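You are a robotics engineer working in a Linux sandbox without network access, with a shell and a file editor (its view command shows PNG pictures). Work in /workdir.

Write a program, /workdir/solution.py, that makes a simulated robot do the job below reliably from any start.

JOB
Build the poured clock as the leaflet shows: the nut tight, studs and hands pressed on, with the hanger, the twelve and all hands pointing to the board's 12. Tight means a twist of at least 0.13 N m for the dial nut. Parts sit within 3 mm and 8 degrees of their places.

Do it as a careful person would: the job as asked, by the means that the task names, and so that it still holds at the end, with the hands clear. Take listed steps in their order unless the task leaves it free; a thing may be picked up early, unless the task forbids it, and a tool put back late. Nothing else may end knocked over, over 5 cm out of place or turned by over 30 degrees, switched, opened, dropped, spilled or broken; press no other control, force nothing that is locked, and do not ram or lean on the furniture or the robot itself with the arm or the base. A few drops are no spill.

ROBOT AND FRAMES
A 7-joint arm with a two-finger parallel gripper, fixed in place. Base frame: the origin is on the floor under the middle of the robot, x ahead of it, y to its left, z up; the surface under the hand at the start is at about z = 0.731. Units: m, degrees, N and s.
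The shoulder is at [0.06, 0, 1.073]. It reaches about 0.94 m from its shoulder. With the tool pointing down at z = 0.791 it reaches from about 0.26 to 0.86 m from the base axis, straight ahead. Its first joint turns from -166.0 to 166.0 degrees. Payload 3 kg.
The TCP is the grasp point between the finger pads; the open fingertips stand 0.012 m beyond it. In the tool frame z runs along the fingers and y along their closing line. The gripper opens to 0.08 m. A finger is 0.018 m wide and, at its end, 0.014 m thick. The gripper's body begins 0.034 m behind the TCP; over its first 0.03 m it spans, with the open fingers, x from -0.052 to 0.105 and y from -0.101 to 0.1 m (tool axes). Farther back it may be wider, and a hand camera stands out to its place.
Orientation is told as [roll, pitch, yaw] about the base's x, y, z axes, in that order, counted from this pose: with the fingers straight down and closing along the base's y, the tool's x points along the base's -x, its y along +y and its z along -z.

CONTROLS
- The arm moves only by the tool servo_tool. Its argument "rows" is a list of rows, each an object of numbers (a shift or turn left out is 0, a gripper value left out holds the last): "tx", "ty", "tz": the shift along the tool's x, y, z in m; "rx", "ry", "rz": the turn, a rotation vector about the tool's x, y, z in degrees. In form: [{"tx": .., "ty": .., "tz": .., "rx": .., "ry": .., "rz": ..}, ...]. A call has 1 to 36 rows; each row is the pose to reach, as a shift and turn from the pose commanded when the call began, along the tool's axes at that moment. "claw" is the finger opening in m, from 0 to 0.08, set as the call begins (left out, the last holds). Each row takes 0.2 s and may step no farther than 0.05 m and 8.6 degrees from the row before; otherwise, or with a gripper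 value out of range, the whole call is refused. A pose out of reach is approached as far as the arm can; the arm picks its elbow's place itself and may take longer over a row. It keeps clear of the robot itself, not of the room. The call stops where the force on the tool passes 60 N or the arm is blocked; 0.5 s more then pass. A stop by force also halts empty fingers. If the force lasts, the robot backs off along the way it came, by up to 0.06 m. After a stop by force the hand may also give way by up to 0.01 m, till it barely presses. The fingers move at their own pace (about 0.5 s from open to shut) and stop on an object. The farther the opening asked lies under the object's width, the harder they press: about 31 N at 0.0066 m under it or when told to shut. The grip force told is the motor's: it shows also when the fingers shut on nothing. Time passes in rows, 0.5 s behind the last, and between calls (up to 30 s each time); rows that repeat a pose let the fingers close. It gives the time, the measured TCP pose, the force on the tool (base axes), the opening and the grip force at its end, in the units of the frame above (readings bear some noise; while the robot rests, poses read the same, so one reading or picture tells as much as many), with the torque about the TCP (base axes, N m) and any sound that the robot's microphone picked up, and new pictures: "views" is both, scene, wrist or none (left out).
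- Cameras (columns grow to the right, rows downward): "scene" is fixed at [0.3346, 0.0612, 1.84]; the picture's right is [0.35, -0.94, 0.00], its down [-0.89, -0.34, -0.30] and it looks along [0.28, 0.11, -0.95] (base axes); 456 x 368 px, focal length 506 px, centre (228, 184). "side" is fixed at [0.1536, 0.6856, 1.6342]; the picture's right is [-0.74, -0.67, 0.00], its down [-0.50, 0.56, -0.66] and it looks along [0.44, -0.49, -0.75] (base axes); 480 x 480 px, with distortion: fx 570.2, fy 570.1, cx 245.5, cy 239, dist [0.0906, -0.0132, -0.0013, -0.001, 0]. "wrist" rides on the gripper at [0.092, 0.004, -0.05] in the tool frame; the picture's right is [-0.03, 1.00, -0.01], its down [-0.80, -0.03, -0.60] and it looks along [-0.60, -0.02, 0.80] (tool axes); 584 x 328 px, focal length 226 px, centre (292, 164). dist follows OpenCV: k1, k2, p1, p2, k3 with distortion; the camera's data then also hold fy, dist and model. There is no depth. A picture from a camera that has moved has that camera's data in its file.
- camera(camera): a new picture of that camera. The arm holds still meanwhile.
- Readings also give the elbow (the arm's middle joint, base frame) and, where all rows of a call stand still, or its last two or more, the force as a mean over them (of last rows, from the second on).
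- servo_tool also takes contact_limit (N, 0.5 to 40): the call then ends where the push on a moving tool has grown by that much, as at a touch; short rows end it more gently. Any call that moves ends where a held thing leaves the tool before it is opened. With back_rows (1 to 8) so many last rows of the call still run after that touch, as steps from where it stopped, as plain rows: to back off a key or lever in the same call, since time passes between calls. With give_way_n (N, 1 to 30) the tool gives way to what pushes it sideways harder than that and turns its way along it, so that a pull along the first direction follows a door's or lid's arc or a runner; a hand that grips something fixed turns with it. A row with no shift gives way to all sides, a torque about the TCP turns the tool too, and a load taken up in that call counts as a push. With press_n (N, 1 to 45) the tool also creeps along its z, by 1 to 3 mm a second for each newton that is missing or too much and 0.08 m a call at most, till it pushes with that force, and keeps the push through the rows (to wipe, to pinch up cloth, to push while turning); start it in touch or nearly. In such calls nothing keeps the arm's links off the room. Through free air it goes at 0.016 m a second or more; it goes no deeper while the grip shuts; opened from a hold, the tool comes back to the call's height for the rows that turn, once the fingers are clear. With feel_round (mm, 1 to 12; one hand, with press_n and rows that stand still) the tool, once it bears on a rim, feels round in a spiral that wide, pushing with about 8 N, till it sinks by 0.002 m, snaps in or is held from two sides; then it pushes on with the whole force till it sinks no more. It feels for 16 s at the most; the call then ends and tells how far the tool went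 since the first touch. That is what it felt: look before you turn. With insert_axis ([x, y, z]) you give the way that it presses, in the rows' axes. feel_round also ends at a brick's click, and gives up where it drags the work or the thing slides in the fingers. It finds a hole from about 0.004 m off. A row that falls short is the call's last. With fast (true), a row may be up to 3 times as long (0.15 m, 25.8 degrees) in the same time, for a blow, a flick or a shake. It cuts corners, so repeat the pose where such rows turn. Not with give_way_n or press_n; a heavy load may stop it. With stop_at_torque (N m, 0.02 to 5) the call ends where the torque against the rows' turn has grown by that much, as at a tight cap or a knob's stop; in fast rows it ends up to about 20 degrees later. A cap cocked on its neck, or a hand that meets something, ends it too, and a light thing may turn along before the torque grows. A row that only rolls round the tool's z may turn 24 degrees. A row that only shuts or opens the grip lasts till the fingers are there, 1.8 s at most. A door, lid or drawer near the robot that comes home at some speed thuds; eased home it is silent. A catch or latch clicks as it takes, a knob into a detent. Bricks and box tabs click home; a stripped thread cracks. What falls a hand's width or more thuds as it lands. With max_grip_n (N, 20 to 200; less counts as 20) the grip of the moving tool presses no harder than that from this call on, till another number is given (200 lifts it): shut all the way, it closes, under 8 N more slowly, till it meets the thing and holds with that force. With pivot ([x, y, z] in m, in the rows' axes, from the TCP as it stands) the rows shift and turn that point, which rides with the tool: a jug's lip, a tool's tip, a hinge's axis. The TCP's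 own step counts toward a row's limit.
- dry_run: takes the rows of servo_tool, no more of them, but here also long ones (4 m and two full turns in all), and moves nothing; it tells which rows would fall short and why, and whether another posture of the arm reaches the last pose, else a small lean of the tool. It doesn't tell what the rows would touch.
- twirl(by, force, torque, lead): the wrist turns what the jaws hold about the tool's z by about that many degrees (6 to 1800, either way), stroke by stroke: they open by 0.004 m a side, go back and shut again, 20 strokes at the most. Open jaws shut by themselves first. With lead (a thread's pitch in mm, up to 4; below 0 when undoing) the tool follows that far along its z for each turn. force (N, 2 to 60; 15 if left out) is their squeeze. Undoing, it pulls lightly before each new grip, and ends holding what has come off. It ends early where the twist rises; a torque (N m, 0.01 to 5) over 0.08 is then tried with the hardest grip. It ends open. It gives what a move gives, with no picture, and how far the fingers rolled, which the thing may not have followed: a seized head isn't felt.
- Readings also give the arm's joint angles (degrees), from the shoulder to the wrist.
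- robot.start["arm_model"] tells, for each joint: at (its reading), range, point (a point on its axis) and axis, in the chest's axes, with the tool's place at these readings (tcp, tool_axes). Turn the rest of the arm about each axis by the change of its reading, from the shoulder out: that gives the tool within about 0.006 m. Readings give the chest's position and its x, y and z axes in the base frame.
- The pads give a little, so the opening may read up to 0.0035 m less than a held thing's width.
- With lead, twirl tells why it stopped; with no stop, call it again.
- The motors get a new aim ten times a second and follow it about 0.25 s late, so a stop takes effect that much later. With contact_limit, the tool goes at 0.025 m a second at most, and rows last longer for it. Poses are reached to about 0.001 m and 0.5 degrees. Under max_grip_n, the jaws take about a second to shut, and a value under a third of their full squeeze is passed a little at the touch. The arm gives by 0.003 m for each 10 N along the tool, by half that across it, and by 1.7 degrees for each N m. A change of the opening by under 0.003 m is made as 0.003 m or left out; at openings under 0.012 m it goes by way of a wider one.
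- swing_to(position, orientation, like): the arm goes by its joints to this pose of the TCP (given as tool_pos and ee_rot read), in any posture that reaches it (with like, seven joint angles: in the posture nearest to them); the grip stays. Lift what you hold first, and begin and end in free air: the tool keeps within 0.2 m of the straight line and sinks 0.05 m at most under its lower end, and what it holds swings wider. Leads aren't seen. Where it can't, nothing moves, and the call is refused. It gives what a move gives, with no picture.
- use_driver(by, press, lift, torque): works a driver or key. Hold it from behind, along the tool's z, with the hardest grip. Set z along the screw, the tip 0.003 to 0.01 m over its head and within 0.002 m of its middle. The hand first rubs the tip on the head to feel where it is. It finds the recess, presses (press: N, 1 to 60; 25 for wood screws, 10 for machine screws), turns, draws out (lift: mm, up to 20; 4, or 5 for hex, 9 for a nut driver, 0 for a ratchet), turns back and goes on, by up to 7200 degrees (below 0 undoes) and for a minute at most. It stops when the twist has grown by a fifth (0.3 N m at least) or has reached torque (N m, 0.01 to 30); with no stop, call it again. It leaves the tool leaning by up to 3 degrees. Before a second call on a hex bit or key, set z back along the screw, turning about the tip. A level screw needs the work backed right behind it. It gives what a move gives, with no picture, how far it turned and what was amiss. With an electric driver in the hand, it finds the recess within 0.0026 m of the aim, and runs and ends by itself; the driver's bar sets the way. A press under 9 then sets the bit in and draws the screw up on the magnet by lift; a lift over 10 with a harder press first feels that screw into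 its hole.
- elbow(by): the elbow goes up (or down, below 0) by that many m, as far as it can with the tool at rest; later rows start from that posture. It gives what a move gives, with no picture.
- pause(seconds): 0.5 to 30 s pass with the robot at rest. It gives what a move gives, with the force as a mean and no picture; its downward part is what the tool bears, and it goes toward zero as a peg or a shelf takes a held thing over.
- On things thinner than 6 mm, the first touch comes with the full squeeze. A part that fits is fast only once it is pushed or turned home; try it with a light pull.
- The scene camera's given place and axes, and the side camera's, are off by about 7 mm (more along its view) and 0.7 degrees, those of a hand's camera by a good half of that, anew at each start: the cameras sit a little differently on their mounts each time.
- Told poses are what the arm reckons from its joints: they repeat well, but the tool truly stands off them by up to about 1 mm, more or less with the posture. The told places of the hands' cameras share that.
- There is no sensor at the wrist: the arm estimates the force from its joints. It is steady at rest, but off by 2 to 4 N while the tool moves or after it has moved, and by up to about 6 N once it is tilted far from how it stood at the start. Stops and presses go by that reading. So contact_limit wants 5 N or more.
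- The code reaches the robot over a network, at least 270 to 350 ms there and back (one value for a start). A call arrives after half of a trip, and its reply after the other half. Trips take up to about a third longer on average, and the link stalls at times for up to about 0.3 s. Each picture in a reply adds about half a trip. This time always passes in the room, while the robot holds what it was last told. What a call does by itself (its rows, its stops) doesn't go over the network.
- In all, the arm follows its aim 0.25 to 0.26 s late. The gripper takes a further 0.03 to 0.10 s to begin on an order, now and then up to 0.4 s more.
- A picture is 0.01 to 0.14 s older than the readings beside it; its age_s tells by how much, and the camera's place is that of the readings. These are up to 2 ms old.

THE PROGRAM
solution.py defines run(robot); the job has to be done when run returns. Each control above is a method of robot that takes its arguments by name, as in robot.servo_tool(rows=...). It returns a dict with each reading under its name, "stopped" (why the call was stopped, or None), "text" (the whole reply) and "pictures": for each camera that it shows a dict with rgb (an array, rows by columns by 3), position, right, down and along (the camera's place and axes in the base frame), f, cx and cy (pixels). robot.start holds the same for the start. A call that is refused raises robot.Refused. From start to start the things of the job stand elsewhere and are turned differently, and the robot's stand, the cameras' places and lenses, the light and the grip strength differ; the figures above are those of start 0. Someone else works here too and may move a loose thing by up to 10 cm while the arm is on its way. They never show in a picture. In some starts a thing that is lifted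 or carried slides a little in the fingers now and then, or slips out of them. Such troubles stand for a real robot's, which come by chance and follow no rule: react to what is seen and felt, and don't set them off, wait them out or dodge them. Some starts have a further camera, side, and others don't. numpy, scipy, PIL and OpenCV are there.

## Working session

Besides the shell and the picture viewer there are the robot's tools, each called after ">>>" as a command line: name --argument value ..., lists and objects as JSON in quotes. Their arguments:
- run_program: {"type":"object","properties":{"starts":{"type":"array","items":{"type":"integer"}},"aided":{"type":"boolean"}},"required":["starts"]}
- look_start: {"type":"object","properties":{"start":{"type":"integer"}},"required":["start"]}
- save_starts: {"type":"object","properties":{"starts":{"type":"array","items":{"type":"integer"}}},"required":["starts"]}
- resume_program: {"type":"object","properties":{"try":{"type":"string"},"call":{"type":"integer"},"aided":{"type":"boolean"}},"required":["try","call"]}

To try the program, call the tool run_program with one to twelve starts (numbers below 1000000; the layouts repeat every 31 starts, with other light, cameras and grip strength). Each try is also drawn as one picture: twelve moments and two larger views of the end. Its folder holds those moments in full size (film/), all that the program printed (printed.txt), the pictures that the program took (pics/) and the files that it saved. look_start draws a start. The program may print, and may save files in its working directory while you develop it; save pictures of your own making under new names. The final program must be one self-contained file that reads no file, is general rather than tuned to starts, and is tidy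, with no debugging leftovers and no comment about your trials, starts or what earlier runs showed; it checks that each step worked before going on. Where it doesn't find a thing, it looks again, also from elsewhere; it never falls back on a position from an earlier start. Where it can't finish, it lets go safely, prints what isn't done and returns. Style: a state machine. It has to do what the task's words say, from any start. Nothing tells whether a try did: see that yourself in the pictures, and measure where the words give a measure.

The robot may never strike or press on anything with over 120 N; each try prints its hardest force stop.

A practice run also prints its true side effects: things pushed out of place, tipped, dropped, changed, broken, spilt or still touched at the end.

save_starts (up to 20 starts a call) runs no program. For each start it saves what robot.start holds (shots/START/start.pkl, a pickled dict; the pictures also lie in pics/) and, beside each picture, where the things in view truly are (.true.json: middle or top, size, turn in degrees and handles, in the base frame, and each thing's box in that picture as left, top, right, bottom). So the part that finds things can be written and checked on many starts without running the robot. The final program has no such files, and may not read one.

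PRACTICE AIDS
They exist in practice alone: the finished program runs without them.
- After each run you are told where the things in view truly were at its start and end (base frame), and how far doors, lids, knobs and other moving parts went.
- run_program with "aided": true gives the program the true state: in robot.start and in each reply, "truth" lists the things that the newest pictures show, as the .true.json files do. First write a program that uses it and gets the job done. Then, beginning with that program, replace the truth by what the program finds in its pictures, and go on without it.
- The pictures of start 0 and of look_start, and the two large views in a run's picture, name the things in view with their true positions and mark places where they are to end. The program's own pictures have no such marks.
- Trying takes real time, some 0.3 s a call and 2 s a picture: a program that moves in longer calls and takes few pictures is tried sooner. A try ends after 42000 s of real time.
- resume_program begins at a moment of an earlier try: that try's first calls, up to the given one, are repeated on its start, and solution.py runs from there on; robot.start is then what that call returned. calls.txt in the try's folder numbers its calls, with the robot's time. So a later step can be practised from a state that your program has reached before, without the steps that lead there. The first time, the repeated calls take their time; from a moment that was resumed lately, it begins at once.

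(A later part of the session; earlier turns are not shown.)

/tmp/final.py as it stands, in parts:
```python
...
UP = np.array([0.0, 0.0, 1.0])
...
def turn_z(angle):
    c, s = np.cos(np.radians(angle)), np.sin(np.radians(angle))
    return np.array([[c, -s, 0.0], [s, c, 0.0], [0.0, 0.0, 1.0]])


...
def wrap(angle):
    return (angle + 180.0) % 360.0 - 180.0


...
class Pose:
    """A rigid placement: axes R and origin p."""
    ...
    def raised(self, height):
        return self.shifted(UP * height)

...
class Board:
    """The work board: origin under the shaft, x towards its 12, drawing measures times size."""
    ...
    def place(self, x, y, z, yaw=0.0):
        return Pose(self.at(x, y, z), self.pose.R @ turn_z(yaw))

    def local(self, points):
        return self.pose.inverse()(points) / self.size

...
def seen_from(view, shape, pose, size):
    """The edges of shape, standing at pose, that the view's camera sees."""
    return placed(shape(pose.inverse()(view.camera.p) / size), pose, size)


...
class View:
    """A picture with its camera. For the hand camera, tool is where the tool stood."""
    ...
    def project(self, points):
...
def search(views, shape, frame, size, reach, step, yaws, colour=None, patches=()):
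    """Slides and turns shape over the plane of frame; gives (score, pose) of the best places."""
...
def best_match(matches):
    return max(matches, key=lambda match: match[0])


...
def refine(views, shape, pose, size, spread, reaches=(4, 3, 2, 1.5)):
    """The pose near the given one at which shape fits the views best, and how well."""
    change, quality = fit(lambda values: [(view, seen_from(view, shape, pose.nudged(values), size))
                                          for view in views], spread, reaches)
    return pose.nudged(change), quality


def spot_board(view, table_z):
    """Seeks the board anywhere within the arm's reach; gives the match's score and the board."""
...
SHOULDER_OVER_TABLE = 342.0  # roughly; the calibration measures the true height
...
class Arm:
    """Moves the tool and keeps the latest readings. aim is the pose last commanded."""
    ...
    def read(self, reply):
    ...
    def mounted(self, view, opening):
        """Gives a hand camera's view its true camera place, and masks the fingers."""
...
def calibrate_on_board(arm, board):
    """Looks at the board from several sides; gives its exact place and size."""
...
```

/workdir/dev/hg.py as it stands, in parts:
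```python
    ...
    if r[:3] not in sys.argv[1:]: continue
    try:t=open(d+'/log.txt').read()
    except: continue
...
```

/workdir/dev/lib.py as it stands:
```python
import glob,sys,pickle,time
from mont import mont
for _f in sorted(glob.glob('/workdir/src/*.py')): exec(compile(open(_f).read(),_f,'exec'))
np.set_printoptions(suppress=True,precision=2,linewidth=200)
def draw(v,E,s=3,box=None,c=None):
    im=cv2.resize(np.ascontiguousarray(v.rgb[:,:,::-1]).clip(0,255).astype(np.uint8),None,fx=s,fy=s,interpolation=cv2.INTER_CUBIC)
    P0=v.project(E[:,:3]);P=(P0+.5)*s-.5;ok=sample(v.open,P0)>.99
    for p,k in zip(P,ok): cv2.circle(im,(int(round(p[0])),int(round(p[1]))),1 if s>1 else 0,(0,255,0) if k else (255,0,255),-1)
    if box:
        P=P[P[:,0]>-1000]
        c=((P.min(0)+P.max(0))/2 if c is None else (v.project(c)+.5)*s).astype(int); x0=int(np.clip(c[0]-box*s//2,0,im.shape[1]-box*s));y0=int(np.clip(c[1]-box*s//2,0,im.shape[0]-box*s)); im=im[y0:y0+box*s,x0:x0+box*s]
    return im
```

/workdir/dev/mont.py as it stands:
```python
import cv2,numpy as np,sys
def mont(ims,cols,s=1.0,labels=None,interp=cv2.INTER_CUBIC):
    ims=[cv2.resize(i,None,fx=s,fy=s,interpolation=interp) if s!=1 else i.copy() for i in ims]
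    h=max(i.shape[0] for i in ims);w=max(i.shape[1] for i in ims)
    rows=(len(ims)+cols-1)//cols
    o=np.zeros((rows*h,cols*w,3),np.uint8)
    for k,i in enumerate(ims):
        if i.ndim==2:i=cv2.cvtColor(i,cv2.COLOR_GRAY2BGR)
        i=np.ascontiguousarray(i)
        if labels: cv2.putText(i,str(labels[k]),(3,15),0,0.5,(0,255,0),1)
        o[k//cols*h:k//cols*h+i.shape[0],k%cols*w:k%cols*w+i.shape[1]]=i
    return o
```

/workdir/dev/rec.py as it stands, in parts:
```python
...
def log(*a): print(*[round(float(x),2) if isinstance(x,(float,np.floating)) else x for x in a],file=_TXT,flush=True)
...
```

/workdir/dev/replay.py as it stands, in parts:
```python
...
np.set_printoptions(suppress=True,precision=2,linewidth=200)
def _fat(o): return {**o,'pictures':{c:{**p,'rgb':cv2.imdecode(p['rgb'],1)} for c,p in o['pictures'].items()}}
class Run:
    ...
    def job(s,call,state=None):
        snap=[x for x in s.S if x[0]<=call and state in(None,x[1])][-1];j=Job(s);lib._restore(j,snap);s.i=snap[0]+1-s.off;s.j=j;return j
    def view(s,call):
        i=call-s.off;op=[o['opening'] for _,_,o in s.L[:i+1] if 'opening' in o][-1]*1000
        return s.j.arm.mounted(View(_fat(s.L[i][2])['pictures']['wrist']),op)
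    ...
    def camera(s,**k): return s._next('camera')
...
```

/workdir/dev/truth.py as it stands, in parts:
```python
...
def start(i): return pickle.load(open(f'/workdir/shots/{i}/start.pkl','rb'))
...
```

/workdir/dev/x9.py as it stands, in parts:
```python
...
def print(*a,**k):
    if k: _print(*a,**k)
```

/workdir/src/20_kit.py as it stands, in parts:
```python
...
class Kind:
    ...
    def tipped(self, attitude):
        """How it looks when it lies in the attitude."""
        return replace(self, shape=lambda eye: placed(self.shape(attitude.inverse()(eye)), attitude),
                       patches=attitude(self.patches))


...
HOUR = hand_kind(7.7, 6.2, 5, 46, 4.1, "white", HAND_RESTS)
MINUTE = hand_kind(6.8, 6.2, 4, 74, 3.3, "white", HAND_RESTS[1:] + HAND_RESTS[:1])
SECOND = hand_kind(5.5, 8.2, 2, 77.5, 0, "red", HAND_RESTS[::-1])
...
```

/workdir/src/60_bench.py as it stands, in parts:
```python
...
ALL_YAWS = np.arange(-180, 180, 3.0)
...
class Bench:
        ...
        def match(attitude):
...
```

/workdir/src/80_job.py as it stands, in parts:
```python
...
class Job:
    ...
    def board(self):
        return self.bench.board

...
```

```bash
cd /workdir; cp solution.py dev/final_v1.py; rm -rf dev/src_v1; cp -r src dev/src_v1; cat src/10_geometry.py | sed -n 60,149p; cd runs; for f in */log.txt; do awk -v f=$f '/^==/{st=$0} /^  stray/{ if (st ~ /hand/) c[st]++ } END{for(k in c) print f, k, c[k]/10}' $f; done | sed 's/\/log.txt//' | sort
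```

```text
        return Pose(self(other.p), self.R @ other.R)

    def __call__(self, points):
        return np.asarray(points, float) @ self.R.T + self.p

    def inverse(self):
        return Pose(-self.R.T @ self.p, self.R.T)

    def shifted(self, shift):
        return Pose(self.p + shift, self.R)

    def raised(self, height):
        return self.shifted(UP * height)

    def nudged(self, change):
        """Shifted by change[:3] and turned by change[3:6], along its own axes."""
        return self @ Pose(change[:3], turn(change[3:6]))

    @property
    def yaw(self):
        return bearing(self.R[:, 0])

    @property
    def tilt(self):
        return float(np.degrees(np.arccos(np.clip(self.R[2, 2], -1, 1))))


def tool_axes(heading, lean=0.0):
    """Fingers down, the camera looking along heading; lean swings the fingers that way."""
    return turn_z(heading) @ turn([0, -lean, 0]) @ FINGERS_DOWN


class Board:
    """The work board: origin under the shaft, x towards its 12, drawing measures times size."""

    def __init__(self, pose, size):
        self.pose, self.size = pose, size

    def at(self, x, y, z):
        return self.pose(np.array([x, y, z]) * self.size)

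    def place(self, x, y, z, yaw=0.0):
        return Pose(self.at(x, y, z), self.pose.R @ turn_z(yaw))

    def local(self, points):
        return self.pose.inverse()(points) / self.size

    def tool(self, x, y, z, heading=0.0, lean=0.0):
        return Pose(self.at(x, y, z), tool_axes(self.pose.yaw + heading, lean))


# Outlines are arrays of samples: a point and the edge's direction there.

def line(a, b, count):
    a, b = np.array(a, float), np.array(b, float)
    along = (np.arange(count)[:, None] + 0.7) / (count + 0.4)
    return np.c_[a + (b - a) * along, np.tile((b - a) / length(b - a), (count, 1))]


def chain(corners, z, spacing):
    return np.vstack([line([*a, z], [*b, z], max(2, round(length(np.subtract(a, b)) / spacing)))
                      for a, b in zip(corners, corners[1:])])


def rectangle(x0, x1, y0, y1, z, spacing):
    return chain([(x0, y0), (x1, y0), (x1, y1), (x0, y1), (x0, y0)], z, spacing)


def arc(centre, radius, count, middle=0.0, span=360.0):
    angle = np.radians(middle + span * ((np.arange(count) + 0.5) / count - 0.5))
    c, s, zero = np.cos(angle), np.sin(angle), np.zeros(count)
    return np.c_[np.array(centre) + radius * np.c_[c, s, zero], -s, c, zero]


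def flanks(centre, radius, z0, z1, eye, count):
    """The two sides of an upright cylinder as seen from eye."""
    to_eye = eye[:2] - centre
    spread = np.degrees(np.arccos(min(1.0, radius / max(length(to_eye), 1e-6))))
    feet = [centre + radius * turn_z(bearing(to_eye) + side * spread)[:2, 0] for side in (1, -1)]
    return np.vstack([line([*foot, z0], [*foot, z1], count) for foot in feet])


def placed(outline, pose, size=1.0):
    return np.c_[pose(outline[:, :3] * size), outline[:, 3:] @ pose.R.T]


def seen_from(view, shape, pose, size):
    """The edges of shape, standing at pose, that the view's camera sees."""
    return placed(shape(pose.inverse()(view.camera.p) / size), pose, size)

036_start8 == 502 minute hand : find 0.5
039_start25 == 541 minute hand : find 0.5
039_start25 == 602 second hand : find 0.5
039_start27 == 431 hour hand : find 2
039_start27 == 469 hour hand : find 0.5
039_start30 == 493 minute hand : find 1.5
039_start30 == 515 minute hand : find 0.5
039_start30 == 524 minute hand : find 0.5
039_start30 == 535 minute hand : find 0.5
039_start30 == 546 minute hand : find 0.5
039_start30 == 557 minute hand : find 0.5
047_start31 == 577 second hand : find 4
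047_start31 == 625 second hand : find 1
047_start31 == 689 second hand : find 2.5
047_start31 == 766 second hand : find 2
047_start31 == 837 second hand : find 1.5
047_start31 == 902 second hand : find 1.5
048_start36 == 379 hour hand : find 1.6
048_start36 == 402 hour hand : find 1.6
048_start36 == 462 minute hand : find 1.6
048_start36 == 485 minute hand : find 1.6
048_start36 == 543 second hand : find 6.4
048_start36 == 629 second hand : find 3.2
048_start36 == 658 second hand : find 6.4
048_start36 == 743 second hand : find 3.2
048_start36 == 773 second hand : find 0.8
048_start36 == 790 second hand : find 1.6
049_start36 == 543 second hand : find 2
049_start36 == 566 second hand : find 2
050_start52 == 416 hour hand : find 2
050_start52 == 435 hour hand : find 8
050_start52 == 522 hour hand : find 9
050_start52 == 615 hour hand : find 11
050_start52 == 720 hour hand : find 8
050_start52 == 807 hour hand : find 9
054_start52 == 416 hour hand : find 2
054_start52 == 435 hour hand : find 1
055_start69 == 480 hour hand : find 2
055_start69 == 539 minute hand : find 23
055_start69 == 675 minute hand : find 25
055_start69 == 836 second hand : find 2
055_start69 == 861 second hand : find 1
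055_start70 == 689 hour hand : find 2
055_start70 == 719 hour hand : find 2
055_start70 == 774 minute hand : find 2
055_start70 == 840 second hand : find 1.9
055_start71 == 456 hour hand : find 2
055_start71 == 475 hour hand : find 1
055_start71 == 537 minute hand : find 1
055_start71 == 554 minute hand : find 1
055_start71 == 608 second hand : find 2
055_start73 == 504 hour hand : find 1
055_start73 == 564 minute hand : find 2
055_start73 == 588 minute hand : find 1
055_start73 == 607 minute hand : find 10
055_start73 == 701 second hand : find 1
055_start74 == 401 hour hand : find 2
055_start74 == 467 minute hand : find 1
066_start73 == 607 minute hand : find 2
067_start76 == 409 hour hand : find 1
067_start85 == 1016 minute hand : find 23
067_start85 == 1181 minute hand : find 25
067_start85 == 1359 minute hand : find 26
067_start85 == 1544 minute hand : find 26
067_start85 == 426 minute hand : find 1
067_start85 == 437 minute hand : find 3
067_start85 == 465 minute hand : find 28
067_start85 == 661 minute hand : find 26
067_start85 == 846 minute hand : find 24
```

```bash
cd /workdir/dev; cat > ds_hands.py <<'EOF'
# dataset of view pairs of stray hands with truth
from replay import *
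import re
out=[]
for d in "036_start8 039_start25 039_start27 039_start30 047_start31 048_start36 049_start36 050_start52 054_start52 055_start69 055_start70 055_start71 055_start73 055_start74 066_start73 067_start76".split():
    try: R=Run(d)
    except Exception as e: print(d,e);continue
    txt=open(f'/workdir/runs/{d}/log.txt').read().split('\n')
    cams=[];st=None;prev=False
    for l in txt:
        if l.startswith('=='): st=l
        m=re.match(r'  #(\d+) camera .*wrist',l)
        if m: cams.append(int(m.group(1)))
        s=l.startswith('  stray')
        if s and not prev and 'hand' in st:
            call=int(st.split()[1]);name=' '.join(st.split()[2:4])
            try: j=R.job(call,'find')
            except Exception as e: print(d,'job',e);continue
            T=[t for c in cams[-2:] for t in R.L[c-R.off][2].get('truth',[]) if t['name']==name and 'centre' in t]
            if T:
                t=T[-1];c=np.array(t['centre'])*1000
                vs=[R.view(c_) for c_ in cams[-2:]]
                px=[v.project(c) for v in vs]
                if all(abs(p[0]-292)<130 and abs(p[1]-150)<110 for p in px):
                    out.append(dict(run=d,calls=cams[-2:],name=name,truth=t,call=call))
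                    print(d,cams[-2:],name,j.board.local(c).round(0),'yaw',round(wrap(t['yaw']+90-j.board.pose.yaw)),'tilt',t['tilt'],((np.array(t['foot_top_z'])*1000-j.board.pose.p[2])).round(1))
        prev=s
pickle.dump(out,open('ds_hands.pkl','wb'))
print(out[0]['truth'])
EOF
OMP_NUM_THREADS=1 python3 ds_hands.py
```

```text
036_start8 Ran out of input
039_start25 [543, 546] minute hand [ 37. 278.  18.] yaw 0 tilt 0 [14.4 20.4]
039_start25 [604, 607] second hand [-28. 331.   6.] yaw 0 tilt 0 [0.4 9.4]
039_start27 [453, 456] hour hand [-69. 175.   4.] yaw -108 tilt 0 [0.8 6.8]
039_start27 [471, 474] hour hand [-70. 177.   4.] yaw -120 tilt 0 [0.8 6.8]
039_start30 [504, 506] minute hand [80. 91.  3.] yaw 155 tilt 177 [-3.3  7.7]
039_start30 [510, 512] minute hand [80. 91.  3.] yaw 155 tilt 177 [-3.3  7.7]
039_start30 [517, 521] minute hand [80. 91.  3.] yaw 155 tilt 177 [-3.3  7.7]
039_start30 [528, 532] minute hand [80. 91.  3.] yaw 155 tilt 177 [-3.3  7.7]
039_start30 [539, 543] minute hand [80. 91.  3.] yaw 155 tilt 177 [-3.3  7.7]
039_start30 [550, 554] minute hand [80. 91.  3.] yaw 155 tilt 177 [-3.3  7.7]
039_start30 [561, 565] minute hand [79. 90.  3.] yaw 155 tilt 177 [-3.3  7.7]
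047_start31 [589, 591] second hand [-45. 106.   2.] yaw -7 tilt 175 [-6.3 10.7]
047_start31 [593, 595] second hand [-45. 106.   2.] yaw -7 tilt 175 [-6.3 10.7]
047_start31 [597, 599] second hand [-45. 106.   2.] yaw -7 tilt 175 [-6.3 10.7]
047_start31 [601, 603] second hand [-45. 106.   2.] yaw -7 tilt 175 [-6.3 10.7]
047_start31 [606, 609] second hand [-45. 106.   2.] yaw -7 tilt 175 [-6.3 10.7]
047_start31 [611, 613] second hand [-45. 106.   2.] yaw -7 tilt 175 [-6.3 10.7]
047_start31 [615, 617] second hand [-45. 106.   2.] yaw -7 tilt 175 [-6.3 10.7]
047_start31 [636, 639] second hand [-13. 151.   2.] yaw 33 tilt 175 [-6.3 10.7]
047_start31 [709, 712] second hand [ 22. -20.  80.] yaw 101 tilt 90 [67.7 83.7]
047_start31 [715, 718] second hand [ 22. -20.  80.] yaw 101 tilt 90 [67.7 83.7]
047_start31 [721, 724] second hand [ 22. -20.  80.] yaw 101 tilt 90 [67.7 83.7]
047_start31 [727, 730] second hand [ 22. -20.  80.] yaw 101 tilt 90 [67.7 83.7]
047_start31 [786, 789] second hand [ 23. -20.  80.] yaw 101 tilt 90 [67.7 83.7]
047_start31 [792, 795] second hand [ 23. -20.  80.] yaw 101 tilt 90 [67.7 83.7]
047_start31 [798, 801] second hand [ 23. -20.  80.] yaw 101 tilt 90 [67.7 83.7]
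047_start31 [857, 860] second hand [ 22. -21.  80.] yaw 101 tilt 90 [67.7 83.7]
047_start31 [863, 866] second hand [ 22. -21.  80.] yaw 101 tilt 90 [67.7 83.7]
047_start31 [922, 925] second hand [ 22. -21.  80.] yaw 101 tilt 90 [67.7 83.7]
047_start31 [928, 931] second hand [ 22. -21.  80.] yaw 101 tilt 90 [67.7 83.7]
048_start36 [381, 384] hour hand [-163.  113.    3.] yaw 80 tilt 175 [-3.3  7.7]
048_start36 [388, 391] hour hand [-163.  113.    3.] yaw 80 tilt 175 [-3.3  7.7]
048_start36 [404, 407] hour hand [-159.  110.    3.] yaw -92 tilt 0 [-0.3  5.7]
048_start36 [411, 414] hour hand [-159.  110.    3.] yaw -92 tilt 0 [-0.3  5.7]
048_start36 [464, 467] minute hand [-160.   88.    2.] yaw 93 tilt 177 [-3.3  6.7]
048_start36 [471, 474] minute hand [-160.   88.    2.] yaw 93 tilt 177 [-3.3  6.7]
048_start36 [487, 490] minute hand [-161.  111.    3.] yaw -90 tilt 0 [-0.3  5.7]
048_start36 [494, 497] minute hand [-161.  111.    3.] yaw -90 tilt 0 [-0.3  5.7]
048_start36 [545, 548] second hand [-155.  103.    4.] yaw 173 tilt 90 [-4.3 11.7]
048_start36 [552, 555] second hand [-155.  103.    4.] yaw 173 tilt 90 [-4.3 11.7]
048_start36 [558, 561] second hand [-155.  103.    4.] yaw 173 tilt 90 [-4.3 11.7]
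048_start36 [563, 566] second hand [-155.  103.    4.] yaw 173 tilt 90 [-4.3 11.7]
048_start36 [571, 574] second hand [-155.  103.    4.] yaw 173 tilt 90 [-4.3 11.7]
048_start36 [577, 580] second hand [-155.  103.    4.] yaw 173 tilt 90 [-4.3 11.7]
048_start36 [583, 586] second hand [-155.  103.    4.] yaw 173 tilt 90 [-4.3 11.7]
048_start36 [589, 592] second hand [-155.  103.    4.] yaw 173 tilt 90 [-4.3 11.7]
048_start36 [631, 634] second hand [-155.  103.    4.] yaw 173 tilt 90 [-4.3 11.7]
048_start36 [638, 641] second hand [-155.  103.    4.] yaw 173 tilt 90 [-4.3 11.7]
048_start36 [644, 647] second hand [-155.  103.    4.] yaw 173 tilt 90 [-4.3 11.7]
048_start36 [649, 652] second hand [-155.  103.    4.] yaw 173 tilt 90 [-4.3 11.7]
048_start36 [660, 663] second hand [-155.  103.    4.] yaw 173 tilt 90 [-4.3 11.7]
048_start36 [667, 670] second hand [-155.  103.    4.] yaw 173 tilt 90 [-4.3 11.7]
048_start36 [673, 676] second hand [-155.  103.    4.] yaw 173 tilt 90 [-4.3 11.7]
048_start36 [678, 681] second hand [-155.  103.    4.] yaw 173 tilt 90 [-4.3 11.7]
048_start36 [684, 687] second hand [-155.  103.    4.] yaw 173 tilt 90 [-4.3 11.7]
048_start36 [691, 694] second hand [-155.  103.    4.] yaw 173 tilt 90 [-4.3 11.7]
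048_start36 [697, 700] second hand [-155.  103.    4.] yaw 173 tilt 90 [-4.3 11.7]
048_start36 [703, 706] second hand [-155.  103.    4.] yaw 173 tilt 90 [-4.3 11.7]
048_start36 [745, 748] second hand [-155.  103.    4.] yaw 173 tilt 90 [-4.3 11.7]
048_start36 [752, 755] second hand [-155.  103.    4.] yaw 173 tilt 90 [-4.3 11.7]
048_start36 [758, 761] second hand [-155.  103.    4.] yaw 173 tilt 90 [-4.3 11.7]
048_start36 [763, 766] second hand [-155.  103.    4.] yaw 173 tilt 90 [-4.3 11.7]
048_start36 [776, 779] second hand [-175.  109.    2.] yaw 63 tilt 174 [-7.3 10.7]
048_start36 [792, 795] second hand [-159.  118.    5.] yaw -93 tilt 0 [-0.3  8.7]
048_start36 [799, 802] second hand [-159.  118.    5.] yaw -93 tilt 0 [-0.3  8.7]
049_start36 [545, 548] second hand [-155.  103.    4.] yaw 173 tilt 90 [-4.3 11.7]
049_start36 [552, 555] second hand [-155.  103.    4.] yaw 173 tilt 90 [-4.3 11.7]
049_start36 [569, 572] second hand [-131. -120.    5.] yaw -9 tilt 0 [-0.3  8.7]
049_start36 [576, 579] second hand [-131. -120.    5.] yaw -9 tilt 0 [-0.3  8.7]
050_start52 [426, 429] hour hand [-49. 208.   3.] yaw 148 tilt 0 [0.4 6.4]
050_start52 [437, 440] hour hand [-33. 228.   3.] yaw 138 tilt 0 [0.4 6.4]
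050_start52 [445, 448] hour hand [-33. 228.   3.] yaw 138 tilt 0 [0.4 6.4]
050_start52 [465, 468] hour hand [-33. 228.   3.] yaw 138 tilt 0 [0.4 6.4]
050_start52 [524, 527] hour hand [-33. 228.   3.] yaw 138 tilt 0 [0.4 6.4]
050_start52 [532, 535] hour hand [-33. 228.   3.] yaw 138 tilt 0 [0.4 6.4]
050_start52 [558, 561] hour hand [-33. 228.   3.] yaw 138 tilt 0 [0.4 6.4]
050_start52 [617, 620] hour hand [-33. 228.   3.] yaw 138 tilt 0 [0.4 6.4]
050_start52 [625, 628] hour hand [-33. 228.   3.] yaw 138 tilt 0 [0.4 6.4]
050_start52 [663, 666] hour hand [-33. 228.   3.] yaw 138 tilt 0 [0.4 6.4]
050_start52 [722, 725] hour hand [-33. 228.   3.] yaw 138 tilt 0 [0.4 6.4]
050_start52 [730, 733] hour hand [-33. 228.   3.] yaw 138 tilt 0 [0.4 6.4]
050_start52 [756, 759] hour hand [-33. 228.   3.] yaw 138 tilt 0 [0.4 6.4]
050_start52 [809, 812] hour hand [-33. 228.   3.] yaw 138 tilt 0 [0.4 6.4]
050_start52 [817, 820] hour hand [-33. 228.   3.] yaw 138 tilt 0 [0.4 6.4]
050_start52 [843, 846] hour hand [-33. 228.   3.] yaw 138 tilt 0 [0.4 6.4]
054_start52 [426, 429] hour hand [-49. 208.   3.] yaw 148 tilt 0 [0.4 6.4]
054_start52 [437, 440] hour hand [-54. 231.   3.] yaw 141 tilt 0 [0.4 6.4]
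055_start69 [482, 485] hour hand [-79. 225.   3.] yaw 3 tilt 0 [0.2 5.2]
055_start69 [490, 493] hour hand [-79. 225.   3.] yaw 3 tilt 0 [0.2 5.2]
055_start69 [549, 552] minute hand [28.  1. 95.] yaw 1 tilt 6 [81.2 96.2]
055_start69 [554, 556] minute hand [28.  1. 95.] yaw 1 tilt 6 [81.2 96.2]
055_start69 [559, 562] minute hand [28.  1. 95.] yaw 1 tilt 6 [81.2 96.2]
055_start69 [565, 568] minute hand [28.  1. 95.] yaw 1 tilt 6 [81.2 96.2]
055_start69 [685, 688] minute hand [28.  1. 95.] yaw 1 tilt 6 [81.2 96.2]
055_start69 [690, 692] minute hand [28.  1. 95.] yaw 1 tilt 6 [81.2 96.2]
055_start69 [695, 698] minute hand [28.  1. 95.] yaw 1 tilt 6 [81.2 96.2]
055_start69 [701, 704] minute hand [28.  1. 95.] yaw 1 tilt 6 [81.2 96.2]
055_start69 [707, 710] minute hand [28.  1. 95.] yaw 1 tilt 6 [81.2 96.2]
055_start69 [846, 849] second hand [ -4. 202.   5.] yaw -1 tilt 0 [0.2 8.2]
055_start69 [863, 866] second hand [-151. -106.    5.] yaw 58 tilt 0 [0.2 8.2]
055_start70 [700, 703] hour hand [-49. 141.   4.] yaw -6 tilt 0 [0.6 6.6]
055_start70 [790, 793] minute hand [31. 41. 79.] yaw -51 tilt 0 [72.6 78.6]
055_start70 [842, 845] second hand [-20. 291.  16.] yaw 0 tilt 14 [ 0.6 30.6]
055_start70 [850, 853] second hand [-20. 291.  16.] yaw 0 tilt 14 [ 0.6 30.6]
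055_start71 [458, 461] hour hand [-92. 244.   4.] yaw -142 tilt 0 [0.7 6.7]
055_start71 [466, 469] hour hand [-92. 244.   4.] yaw -142 tilt 0 [0.7 6.7]
055_start71 [478, 481] hour hand [-63. 254.   4.] yaw -142 tilt 0 [0.7 6.7]
055_start71 [539, 542] minute hand [ 37. 262.   4.] yaw -1 tilt 0 [0.7 6.7]
055_start71 [556, 559] minute hand [-153. -109.    4.] yaw 59 tilt 0 [0.7 6.7]
055_start71 [618, 621] second hand [-10. 236.   5.] yaw -2 tilt 0 [0.7 8.7]
055_start73 [506, 509] hour hand [-108.  283.   18.] yaw 2 tilt 0 [14.3 20.3]
055_start73 [575, 577] minute hand [ 38. 146.   2.] yaw -97 tilt 177 [-2.7  8.3]
055_start73 [590, 593] minute hand [-189. -116.    0.] yaw -34 tilt 168 [-11.7  11.3]
055_start73 [620, 623] minute hand [-155.  125.    3.] yaw -77 tilt 0 [0.3 6.3]
055_start73 [626, 629] minute hand [-155.  125.    3.] yaw -77 tilt 0 [0.3 6.3]
055_start73 [646, 649] minute hand [-155.  125.    3.] yaw -77 tilt 0 [0.3 6.3]
055_start73 [658, 661] minute hand [-155.  125.    3.] yaw -77 tilt 0 [0.3 6.3]
055_start73 [703, 706] second hand [-29. 352.  20.] yaw 0 tilt 0 [14.3 23.3]
055_start74 [412, 414] hour hand [-49. 128.   4.] yaw -97 tilt 0 [1.2 6.2]
055_start74 [470, 473] minute hand [ 40. 280.  18.] yaw 19 tilt 0 [14.2 20.2]
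066_start73 [616, 619] minute hand [-155.  125.    3.] yaw -77 tilt 0 [0.3 6.3]
067_start76 [411, 414] hour hand [-100.  244.    3.] yaw -3 tilt 0 [0.2 6.2]
{'name': 'minute hand', 'centre': [0.734, -0.065, 0.766], 'size': [0.013, 0.089, 0.006], 'yaw': -103.0, 'tilt': 0, 'foot_top_z': [0.763, 0.769]}
```

```bash
cd /workdir/dev; cat > ds_hands2.py <<'EOF'
from replay import *
import json
from PIL import Image
D=pickle.load(open('ds_hands.pkl','rb'));seen=Counter();out=[];cur=None
def pack(v,pic): return dict(pic={**pic,'rgb':cv2.imencode('.png',np.asarray(pic['rgb']))[1]},cam=(v.camera.p,v.camera.R),open=v.open.astype(np.uint8),grey=v.grey)
for e in D:
    t=e['truth'];key=(e['run'].split('_')[1],e['name'],tuple(np.round(np.array(t['centre'])*200)),t['tilt'])
    seen[key]+=1
    if seen[key]>(7 if t['tilt']>135 else 3): continue
    if cur!=e['run']: R=Run(e['run']);cur=e['run']
    j=R.job(e['call'],'find')
    out.append(dict(tag=f"{e['run']} {e['calls'][0]}",name=e['name'],truth=t,board=(j.board.pose.p,j.board.pose.R,j.board.size),
        views=[pack(R.view(c),replay_fat(R.L[c-R.off][2])['pictures']['wrist']) for c in e['calls']]) if (replay_fat:=__import__('replay')._fat) else None)
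# start 107 of the final build
class Rb: start=pickle.load(open('/workdir/shots/107/start.pkl','rb'))
def pic(n):
    p=json.load(open(f'/workdir/runs/074_start107/pics/{n:03d}_wrist.json'));p['rgb']=np.array(Image.open(f'/workdir/runs/074_start107/pics/{n:03d}_wrist.png').convert('RGB'));return p
arm=Arm(Rb);it=iter([3,5,8,10,13]);arm.opening=70
arm.go=lambda *a,**k:None;arm.look=lambda:arm.mounted(View(pic(next(it))),70)
s,b=spot_board(View(Rb.start['pictures']['scene']),arm.shoulder[2]-SHOULDER_OVER_TABLE);b=calibrate_on_board(arm,b)
for pair in [(555,560),(563,566),(570,573),(577,582),(586,590),(594,597),(614,617)]:
    vs=[arm.mounted(View(pic(n)),60) for n in pair];tp=MINUTE.tipped(MINUTE.attitudes[5])
    sc,g=search(vs,tp.shape,b.place(*((50,170) if pair[0]<600 else (-167,-133)),0),b.size,70,1.2,ALL_YAWS,'white',tp.patches)[0]
    P=g@MINUTE.attitudes[5];print(pair,sc,b.local(P.p),wrap(P.yaw-b.pose.yaw))
    out.append(dict(tag=f"074_start107 {pair[0]}",name='minute hand',truth=dict(centre=P([28*b.size,0,3])/1000,yaw=P.yaw+90,tilt=177),board=(b.pose.p,b.pose.R,b.size),views=[pack(v,pic(n)) for v,n in zip(vs,pair)]))
pickle.dump(out,open('ds_hands2.pkl','wb'));print(len(out))
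EOF
OMP_NUM_THREADS=1 python3 ds_hands2.py
cat > dsh.py <<'EOF'
from lib import *
import lib
lib.trace=lambda *a:None
KIND={'hour hand':HOUR,'minute hand':MINUTE,'second hand':SECOND}
def load():
    for e in pickle.load(open('/workdir/dev/ds_hands2.pkl','rb')):
        vs=[]
        for p in e['views']:
            v=View({**p['pic'],'rgb':cv2.imdecode(p['pic']['rgb'],1)});v.camera=Pose(*p['cam']);v.open=p['open'].astype(np.float32);v.grey=p['grey'];vs.append(v)
        b=Board(Pose(*e['board'][:2]),e['board'][2]);k=KIND[e['name']];t=e['truth']
        yaw=t['yaw']+90+180*(t['tilt']>135)
        hub=np.array(t['centre'])*1000-turn_z(yaw)[:,0]*(k.point-18)/2*b.size-UP*3
        yield e['tag'],e['name'],k,b,vs,Pose(hub,turn_z(yaw)),t['tilt']
EOF
cat > t40.py <<'EOF'
from dsh import *
part=int(sys.argv[1]);res={}
for n,(tag,name,kind,b,views,spot,tilt) in enumerate(load()):
    if n%2!=part or 45<tilt<135: continue
    r=[]
    for att in kind.attitudes:
        tp=kind.tipped(att)
        sc,g=best_match(search(views,tp.shape,spot.raised(rise),b.size,10,1.2,np.r_[-6:7:3],kind.colour,tp.patches)[0] for rise in range(-12,13,2))
        g2,q=refine(views,tp.shape,g,b.size,[3,3,2,4,4,8]);r.append((sc,q,(g.p,g.R),(g2.p,g2.R)))
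    res[tag]=r
    u=max(r[:5],key=lambda x:x[1]);k=max(r[5:8],key=lambda x:x[1])
    print(tag,name[:4],tilt,'up %.2f %.2f z%.1f | back %.2f %.2f z%.1f'%(u[0],u[1],b.local(u[3][0])[2],k[0],k[1],b.local(k[3][0])[2]),'' if (k[1]>u[1])==(tilt>135) else 'WRONG',flush=True)
pickle.dump(res,open(f'/tmp/t40_{part}.pkl','wb'))
EOF
export OMP_NUM_THREADS=1; (time python3 t40.py 0 > /tmp/a0) & python3 t40.py 1 > /tmp/a1; wait; sort /tmp/a0 /tmp/a1
```

```text
  calibrated 0.91 0.99 [-2.42 -0.11  6.19]
(555, 560) 0.7130929231643677 [ 56.03 194.13   6.23] -93.0
(563, 566) 0.6824401021003723 [ 56.03 194.13   6.23] -93.0
(570, 573) 0.7260209918022156 [ 56.03 194.13   6.23] -93.0
(577, 582) 0.783274233341217 [ 56.03 194.13   6.23] -93.0
(586, 590) 0.7546696662902832 [ 56.03 192.93   6.23] -93.0
(594, 597) 0.7108050584793091 [ 56.03 194.13   6.23] -93.0
(614, 617) 0.9457156658172607 [-165.79 -134.21    6.23] -24.0
78
039_start25 543 minu 0 up 0.97 0.81 z14.7 | back 0.81 0.70 z15.8 
039_start25 604 seco 0 up 0.86 0.97 z0.2 | back 0.73 0.68 z-2.8 
039_start27 453 hour 0 up 1.00 0.83 z0.6 | back 0.86 0.62 z-3.1 
039_start27 471 hour 0 up 0.97 0.81 z0.7 | back 0.90 0.65 z-2.9 
039_start30 504 minu 177 up 0.84 0.69 z1.6 | back 0.94 0.91 z1.0 
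039_start30 510 minu 177 up 0.81 0.69 z3.6 | back 0.87 0.89 z0.7 
039_start30 517 minu 177 up 0.83 0.73 z4.0 | back 0.83 0.82 z0.6 
039_start30 528 minu 177 up 0.80 0.70 z4.1 | back 0.76 0.84 z0.8 
039_start30 539 minu 177 up 0.82 0.70 z4.0 | back 0.83 0.83 z0.7 
039_start30 550 minu 177 up 0.86 0.70 z4.0 | back 0.73 0.83 z0.9 
039_start30 561 minu 177 up 0.87 0.68 z3.5 | back 0.65 0.78 z0.8 
047_start31 589 seco 175 up 0.78 0.60 z0.6 | back 0.90 0.91 z1.0 
047_start31 593 seco 175 up 0.66 0.54 z-1.0 | back 0.79 0.94 z1.3 
047_start31 597 seco 175 up 0.79 0.73 z0.8 | back 0.84 0.95 z1.8 
047_start31 601 seco 175 up 0.78 0.61 z0.9 | back 0.79 0.91 z0.9 
047_start31 606 seco 175 up 0.84 0.78 z1.2 | back 0.87 0.92 z1.5 
047_start31 611 seco 175 up 0.78 0.63 z0.5 | back 0.88 0.93 z1.2 
047_start31 615 seco 175 up 0.78 0.65 z-1.2 | back 0.87 0.93 z1.4 
047_start31 636 seco 175 up 0.79 0.67 z1.1 | back 0.81 0.86 z1.4 
048_start36 381 hour 175 up 0.97 0.74 z3.4 | back 0.90 0.65 z1.3 WRONG
048_start36 388 hour 175 up 0.93 0.73 z1.3 | back 0.82 0.74 z1.1 
048_start36 404 hour 0 up 1.00 0.81 z0.4 | back 0.89 0.72 z-1.7 
048_start36 411 hour 0 up 1.06 0.86 z0.4 | back 0.86 0.70 z-3.0 
048_start36 464 minu 177 up 1.01 0.84 z3.0 | back 0.95 0.77 z1.3 WRONG
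048_start36 471 minu 177 up 0.95 0.69 z2.5 | back 0.72 0.78 z0.5 
048_start36 487 minu 0 up 0.83 0.87 z-0.3 | back 0.94 0.81 z-2.7 
048_start36 494 minu 0 up 1.07 0.91 z0.2 | back 0.88 0.76 z-2.3 
048_start36 776 seco 174 up 0.89 0.62 z0.8 | back 0.87 0.89 z1.1 
048_start36 792 seco 0 up 1.01 0.98 z-0.1 | back 0.83 0.79 z-4.2 
048_start36 799 seco 0 up 1.06 0.95 z-0.2 | back 0.85 0.75 z-6.0 
049_start36 569 seco 0 up 1.07 0.99 z-0.4 | back 0.86 0.71 z-6.1 
049_start36 576 seco 0 up 1.05 0.92 z0.2 | back 0.81 0.71 z-5.1 
050_start52 426 hour 0 up 0.94 0.90 z0.2 | back 0.74 0.64 z-3.1 
050_start52 437 hour 0 up 0.88 0.95 z-0.0 | back 0.88 0.60 z-1.3 
050_start52 445 hour 0 up 0.95 0.91 z0.5 | back 0.73 0.59 z-3.9 
050_start52 465 hour 0 up 1.06 0.94 z0.3 | back 0.67 0.60 z-0.4 
054_start52 426 hour 0 up 1.05 0.91 z0.2 | back 0.85 0.65 z-2.8 
054_start52 437 hour 0 up 0.86 0.90 z0.2 | back 0.69 0.56 z2.9 
055_start69 482 hour 0 up 0.90 0.91 z-0.4 | back 0.76 0.69 z-3.6 
055_start69 490 hour 0 up 0.83 0.91 z0.3 | back 0.83 0.69 z1.6 
055_start69 549 minu 6 up 0.87 0.82 z95.0 | back 0.81 0.68 z91.9 
055_start69 554 minu 6 up 0.82 0.98 z95.3 | back 1.12 0.86 z90.8 
055_start69 559 minu 6 up 0.85 0.89 z95.0 | back 0.79 0.79 z91.9 
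055_start69 846 seco 0 up 0.90 0.99 z0.1 | back 0.77 0.74 z-2.8 
055_start69 863 seco 0 up 1.07 0.90 z-0.0 | back 0.87 0.75 z-5.4 
055_start70 700 hour 0 up 0.99 0.97 z0.4 | back 0.86 0.72 z-2.9 
055_start70 790 minu 0 up 1.05 0.95 z76.8 | back 0.90 0.75 z74.0 
055_start70 842 seco 14 up 0.81 0.98 z5.0 | back 0.58 0.48 z1.4 
055_start71 458 hour 0 up 0.74 0.96 z0.1 | back 0.75 0.67 z-2.9 
055_start71 478 hour 0 up 0.78 0.90 z0.5 | back 0.80 0.66 z-1.5 
055_start71 556 minu 0 up 1.10 0.95 z0.5 | back 0.92 0.72 z-2.6 
055_start73 506 hour 0 up 1.00 0.96 z14.2 | back 0.86 0.81 z14.8 
055_start73 590 minu 168 up 0.92 0.80 z2.2 | back 0.74 0.86 z2.4 
055_start73 626 minu 0 up 1.62 0.97 z0.2 | back 1.47 0.77 z-2.6 
055_start73 703 seco 0 up 1.07 0.82 z13.4 | back 0.76 0.68 z7.4 
055_start74 470 minu 0 up 0.84 0.94 z14.3 | back 0.72 0.72 z14.6 
074_start107 555 minu 177 up 0.68 0.58 z0.5 | back 0.72 0.74 z0.2 
074_start107 570 minu 177 up 0.68 0.55 z1.4 | back 0.73 0.69 z0.3 
074_start107 586 minu 177 up 0.72 0.65 z3.0 | back 0.77 0.76 z0.6 
074_start107 614 minu 177 up 0.99 0.78 z2.5 | back 0.77 0.78 z0.9 Traceback (most recent call last):
  File "/workdir/dev/t40.py", line 9, in <module>
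    g2,q=refine(views,tp.shape,g,b.size,[3,3,2,4,4,8]);r.append((sc,q,(g.p,g.R),(g2.p,g2.R)))
         ~~~~~~^^^^^^^^^^^^^^^^^^^^^^^^^^^^^^^^^^^^^^^
  File "/workdir/src/30_vision.py", line 176, in refine
    change, quality = fit(lambda values: [(view, seen_from(view, shape, pose.nudged(values), size))
                      ~~~^^^^^^^^^^^^^^^^^^^^^^^^^^^^^^^^^^^^^^^^^^^^^^^^^^^^^^^^^^^^^^^^^^^^^^^^^^
                                          for view in views], spread, reaches)
                                          ^^^^^^^^^^^^^^^^^^^^^^^^^^^^^^^^^^^^
  File "/workdir/src/30_vision.py", line 170, in fit
    on_edge = (np.abs(gaps(values, edges)) < 0.9) & (weight > 0.4)
                      ~~~~^^^^^^^^^^^^^^^
  File "/workdir/src/30_vision.py", line 156, in gaps
    return np.concatenate([((view.project(outline[:, :3]) - found[0]) * found[1]).sum(1)
                             ~~~~~~~~~~~~~~~~~~~~~~~~~~~~~^~~~~~~~~~
ValueError: operands could not be broadcast together with shapes (107,2) (93,2) 

real	3m50.284s
user	3m47.690s
sys	0m0.459s
```

```bash
cd /workdir/dev; cat > t41.py <<'EOF'
from dsh import *
res=pickle.load(open('/tmp/t40_0.pkl','rb'));ims=[]
want=sys.argv[1:]
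for n,(tag,name,kind,b,views,spot,tilt) in enumerate(load()):
    if tag.split()[1] not in want or tilt<135: continue
    tp=kind.tipped(kind.attitudes[5])
    sc,g=best_match(search(views,tp.shape,spot.raised(rise),b.size,10,1.2,np.r_[-6:7:3],kind.colour,tp.patches)[0] for rise in range(-4,5,2))
    g,q=refine(views,tp.shape,g,b.size,[3,3,2,4,4,8]);print(tag,sc,q,(g@kind.attitudes[5]).tilt)
    for v in views:
        E=seen_from(v,tp.shape,g,b.size);ims.append(draw(v,E,5,76,g([0,0,5])))
cv2.imwrite('/tmp/m.png',np.vstack([np.hstack(ims[i:i+4]) for i in range(0,len(ims)-3,4)]))
EOF
OMP_NUM_THREADS=1 python3 t41.py 504 381 388 464 575 614 594 776
```

```text
Traceback (most recent call last):
  File "/workdir/dev/t41.py", line 2, in <module>
    res=pickle.load(open('/tmp/t40_0.pkl','rb'));ims=[]
                    ~~~~^^^^^^^^^^^^^^^^^^^^^^^
FileNotFoundError: [Errno 2] No such file or directory: '/tmp/t40_0.pkl'
```

View /tmp/m.png

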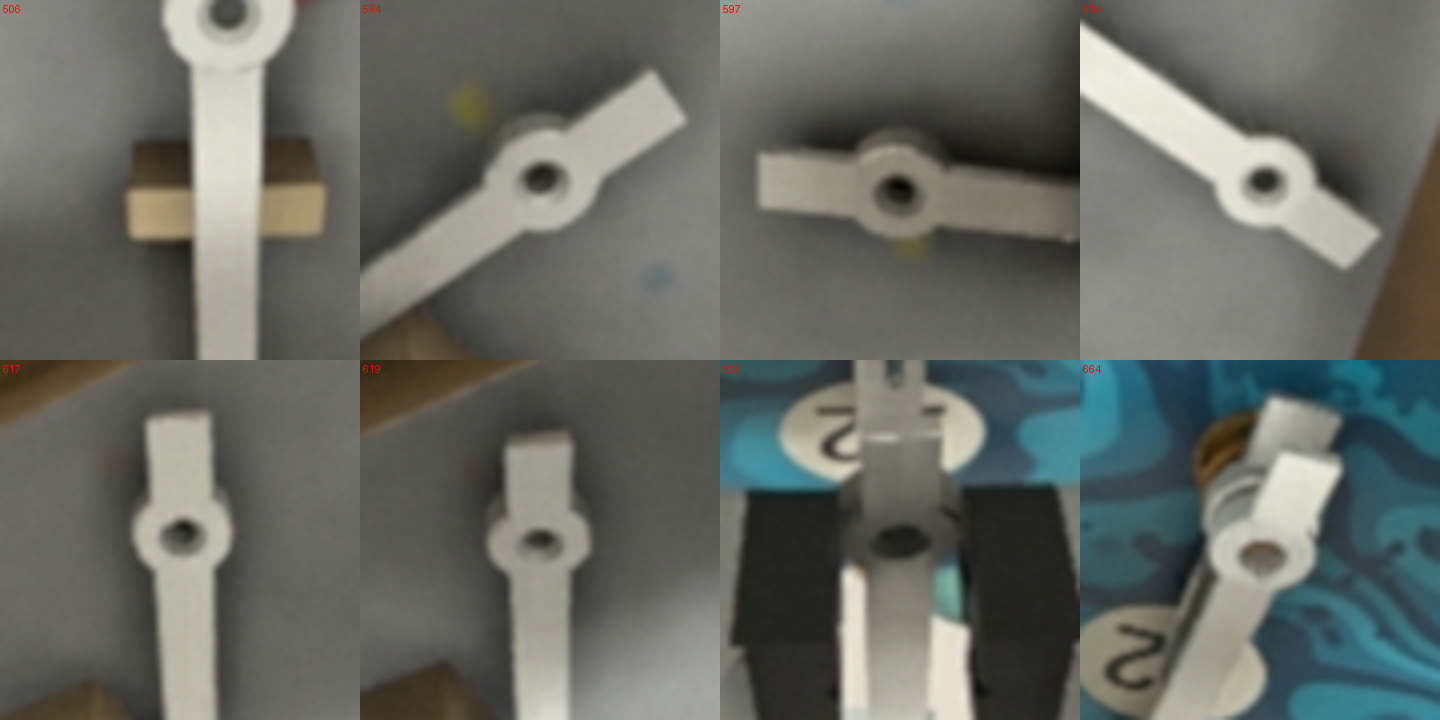

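```bash
cd /workdir/dev; sed -i "s/^res=.*/ims=[]/" t41.py; OMP_NUM_THREADS=1 python3 t41.py 504 381 388 464 575 614 594 776
```

```text
039_start30 504 0.9413086175918579 0.9137055837563451 177.38004021104214
048_start36 381 0.9010728597640991 0.654320987654321 174.5765307074103
048_start36 388 0.8937767744064331 0.7345679012345679 174.96921417527042
048_start36 464 0.9510953426361084 0.7669902912621359 176.72475860025156
048_start36 776 0.8672895431518555 0.8878504672897196 174.2930013120825
055_start73 575 0.8639947772026062 0.8398058252427184 176.4827384976108
074_start107 594 0.7398858666419983 0.7621359223300971 176.68024179765925
074_start107 614 0.9451652765274048 0.7669902912621359 176.6014566598983
```

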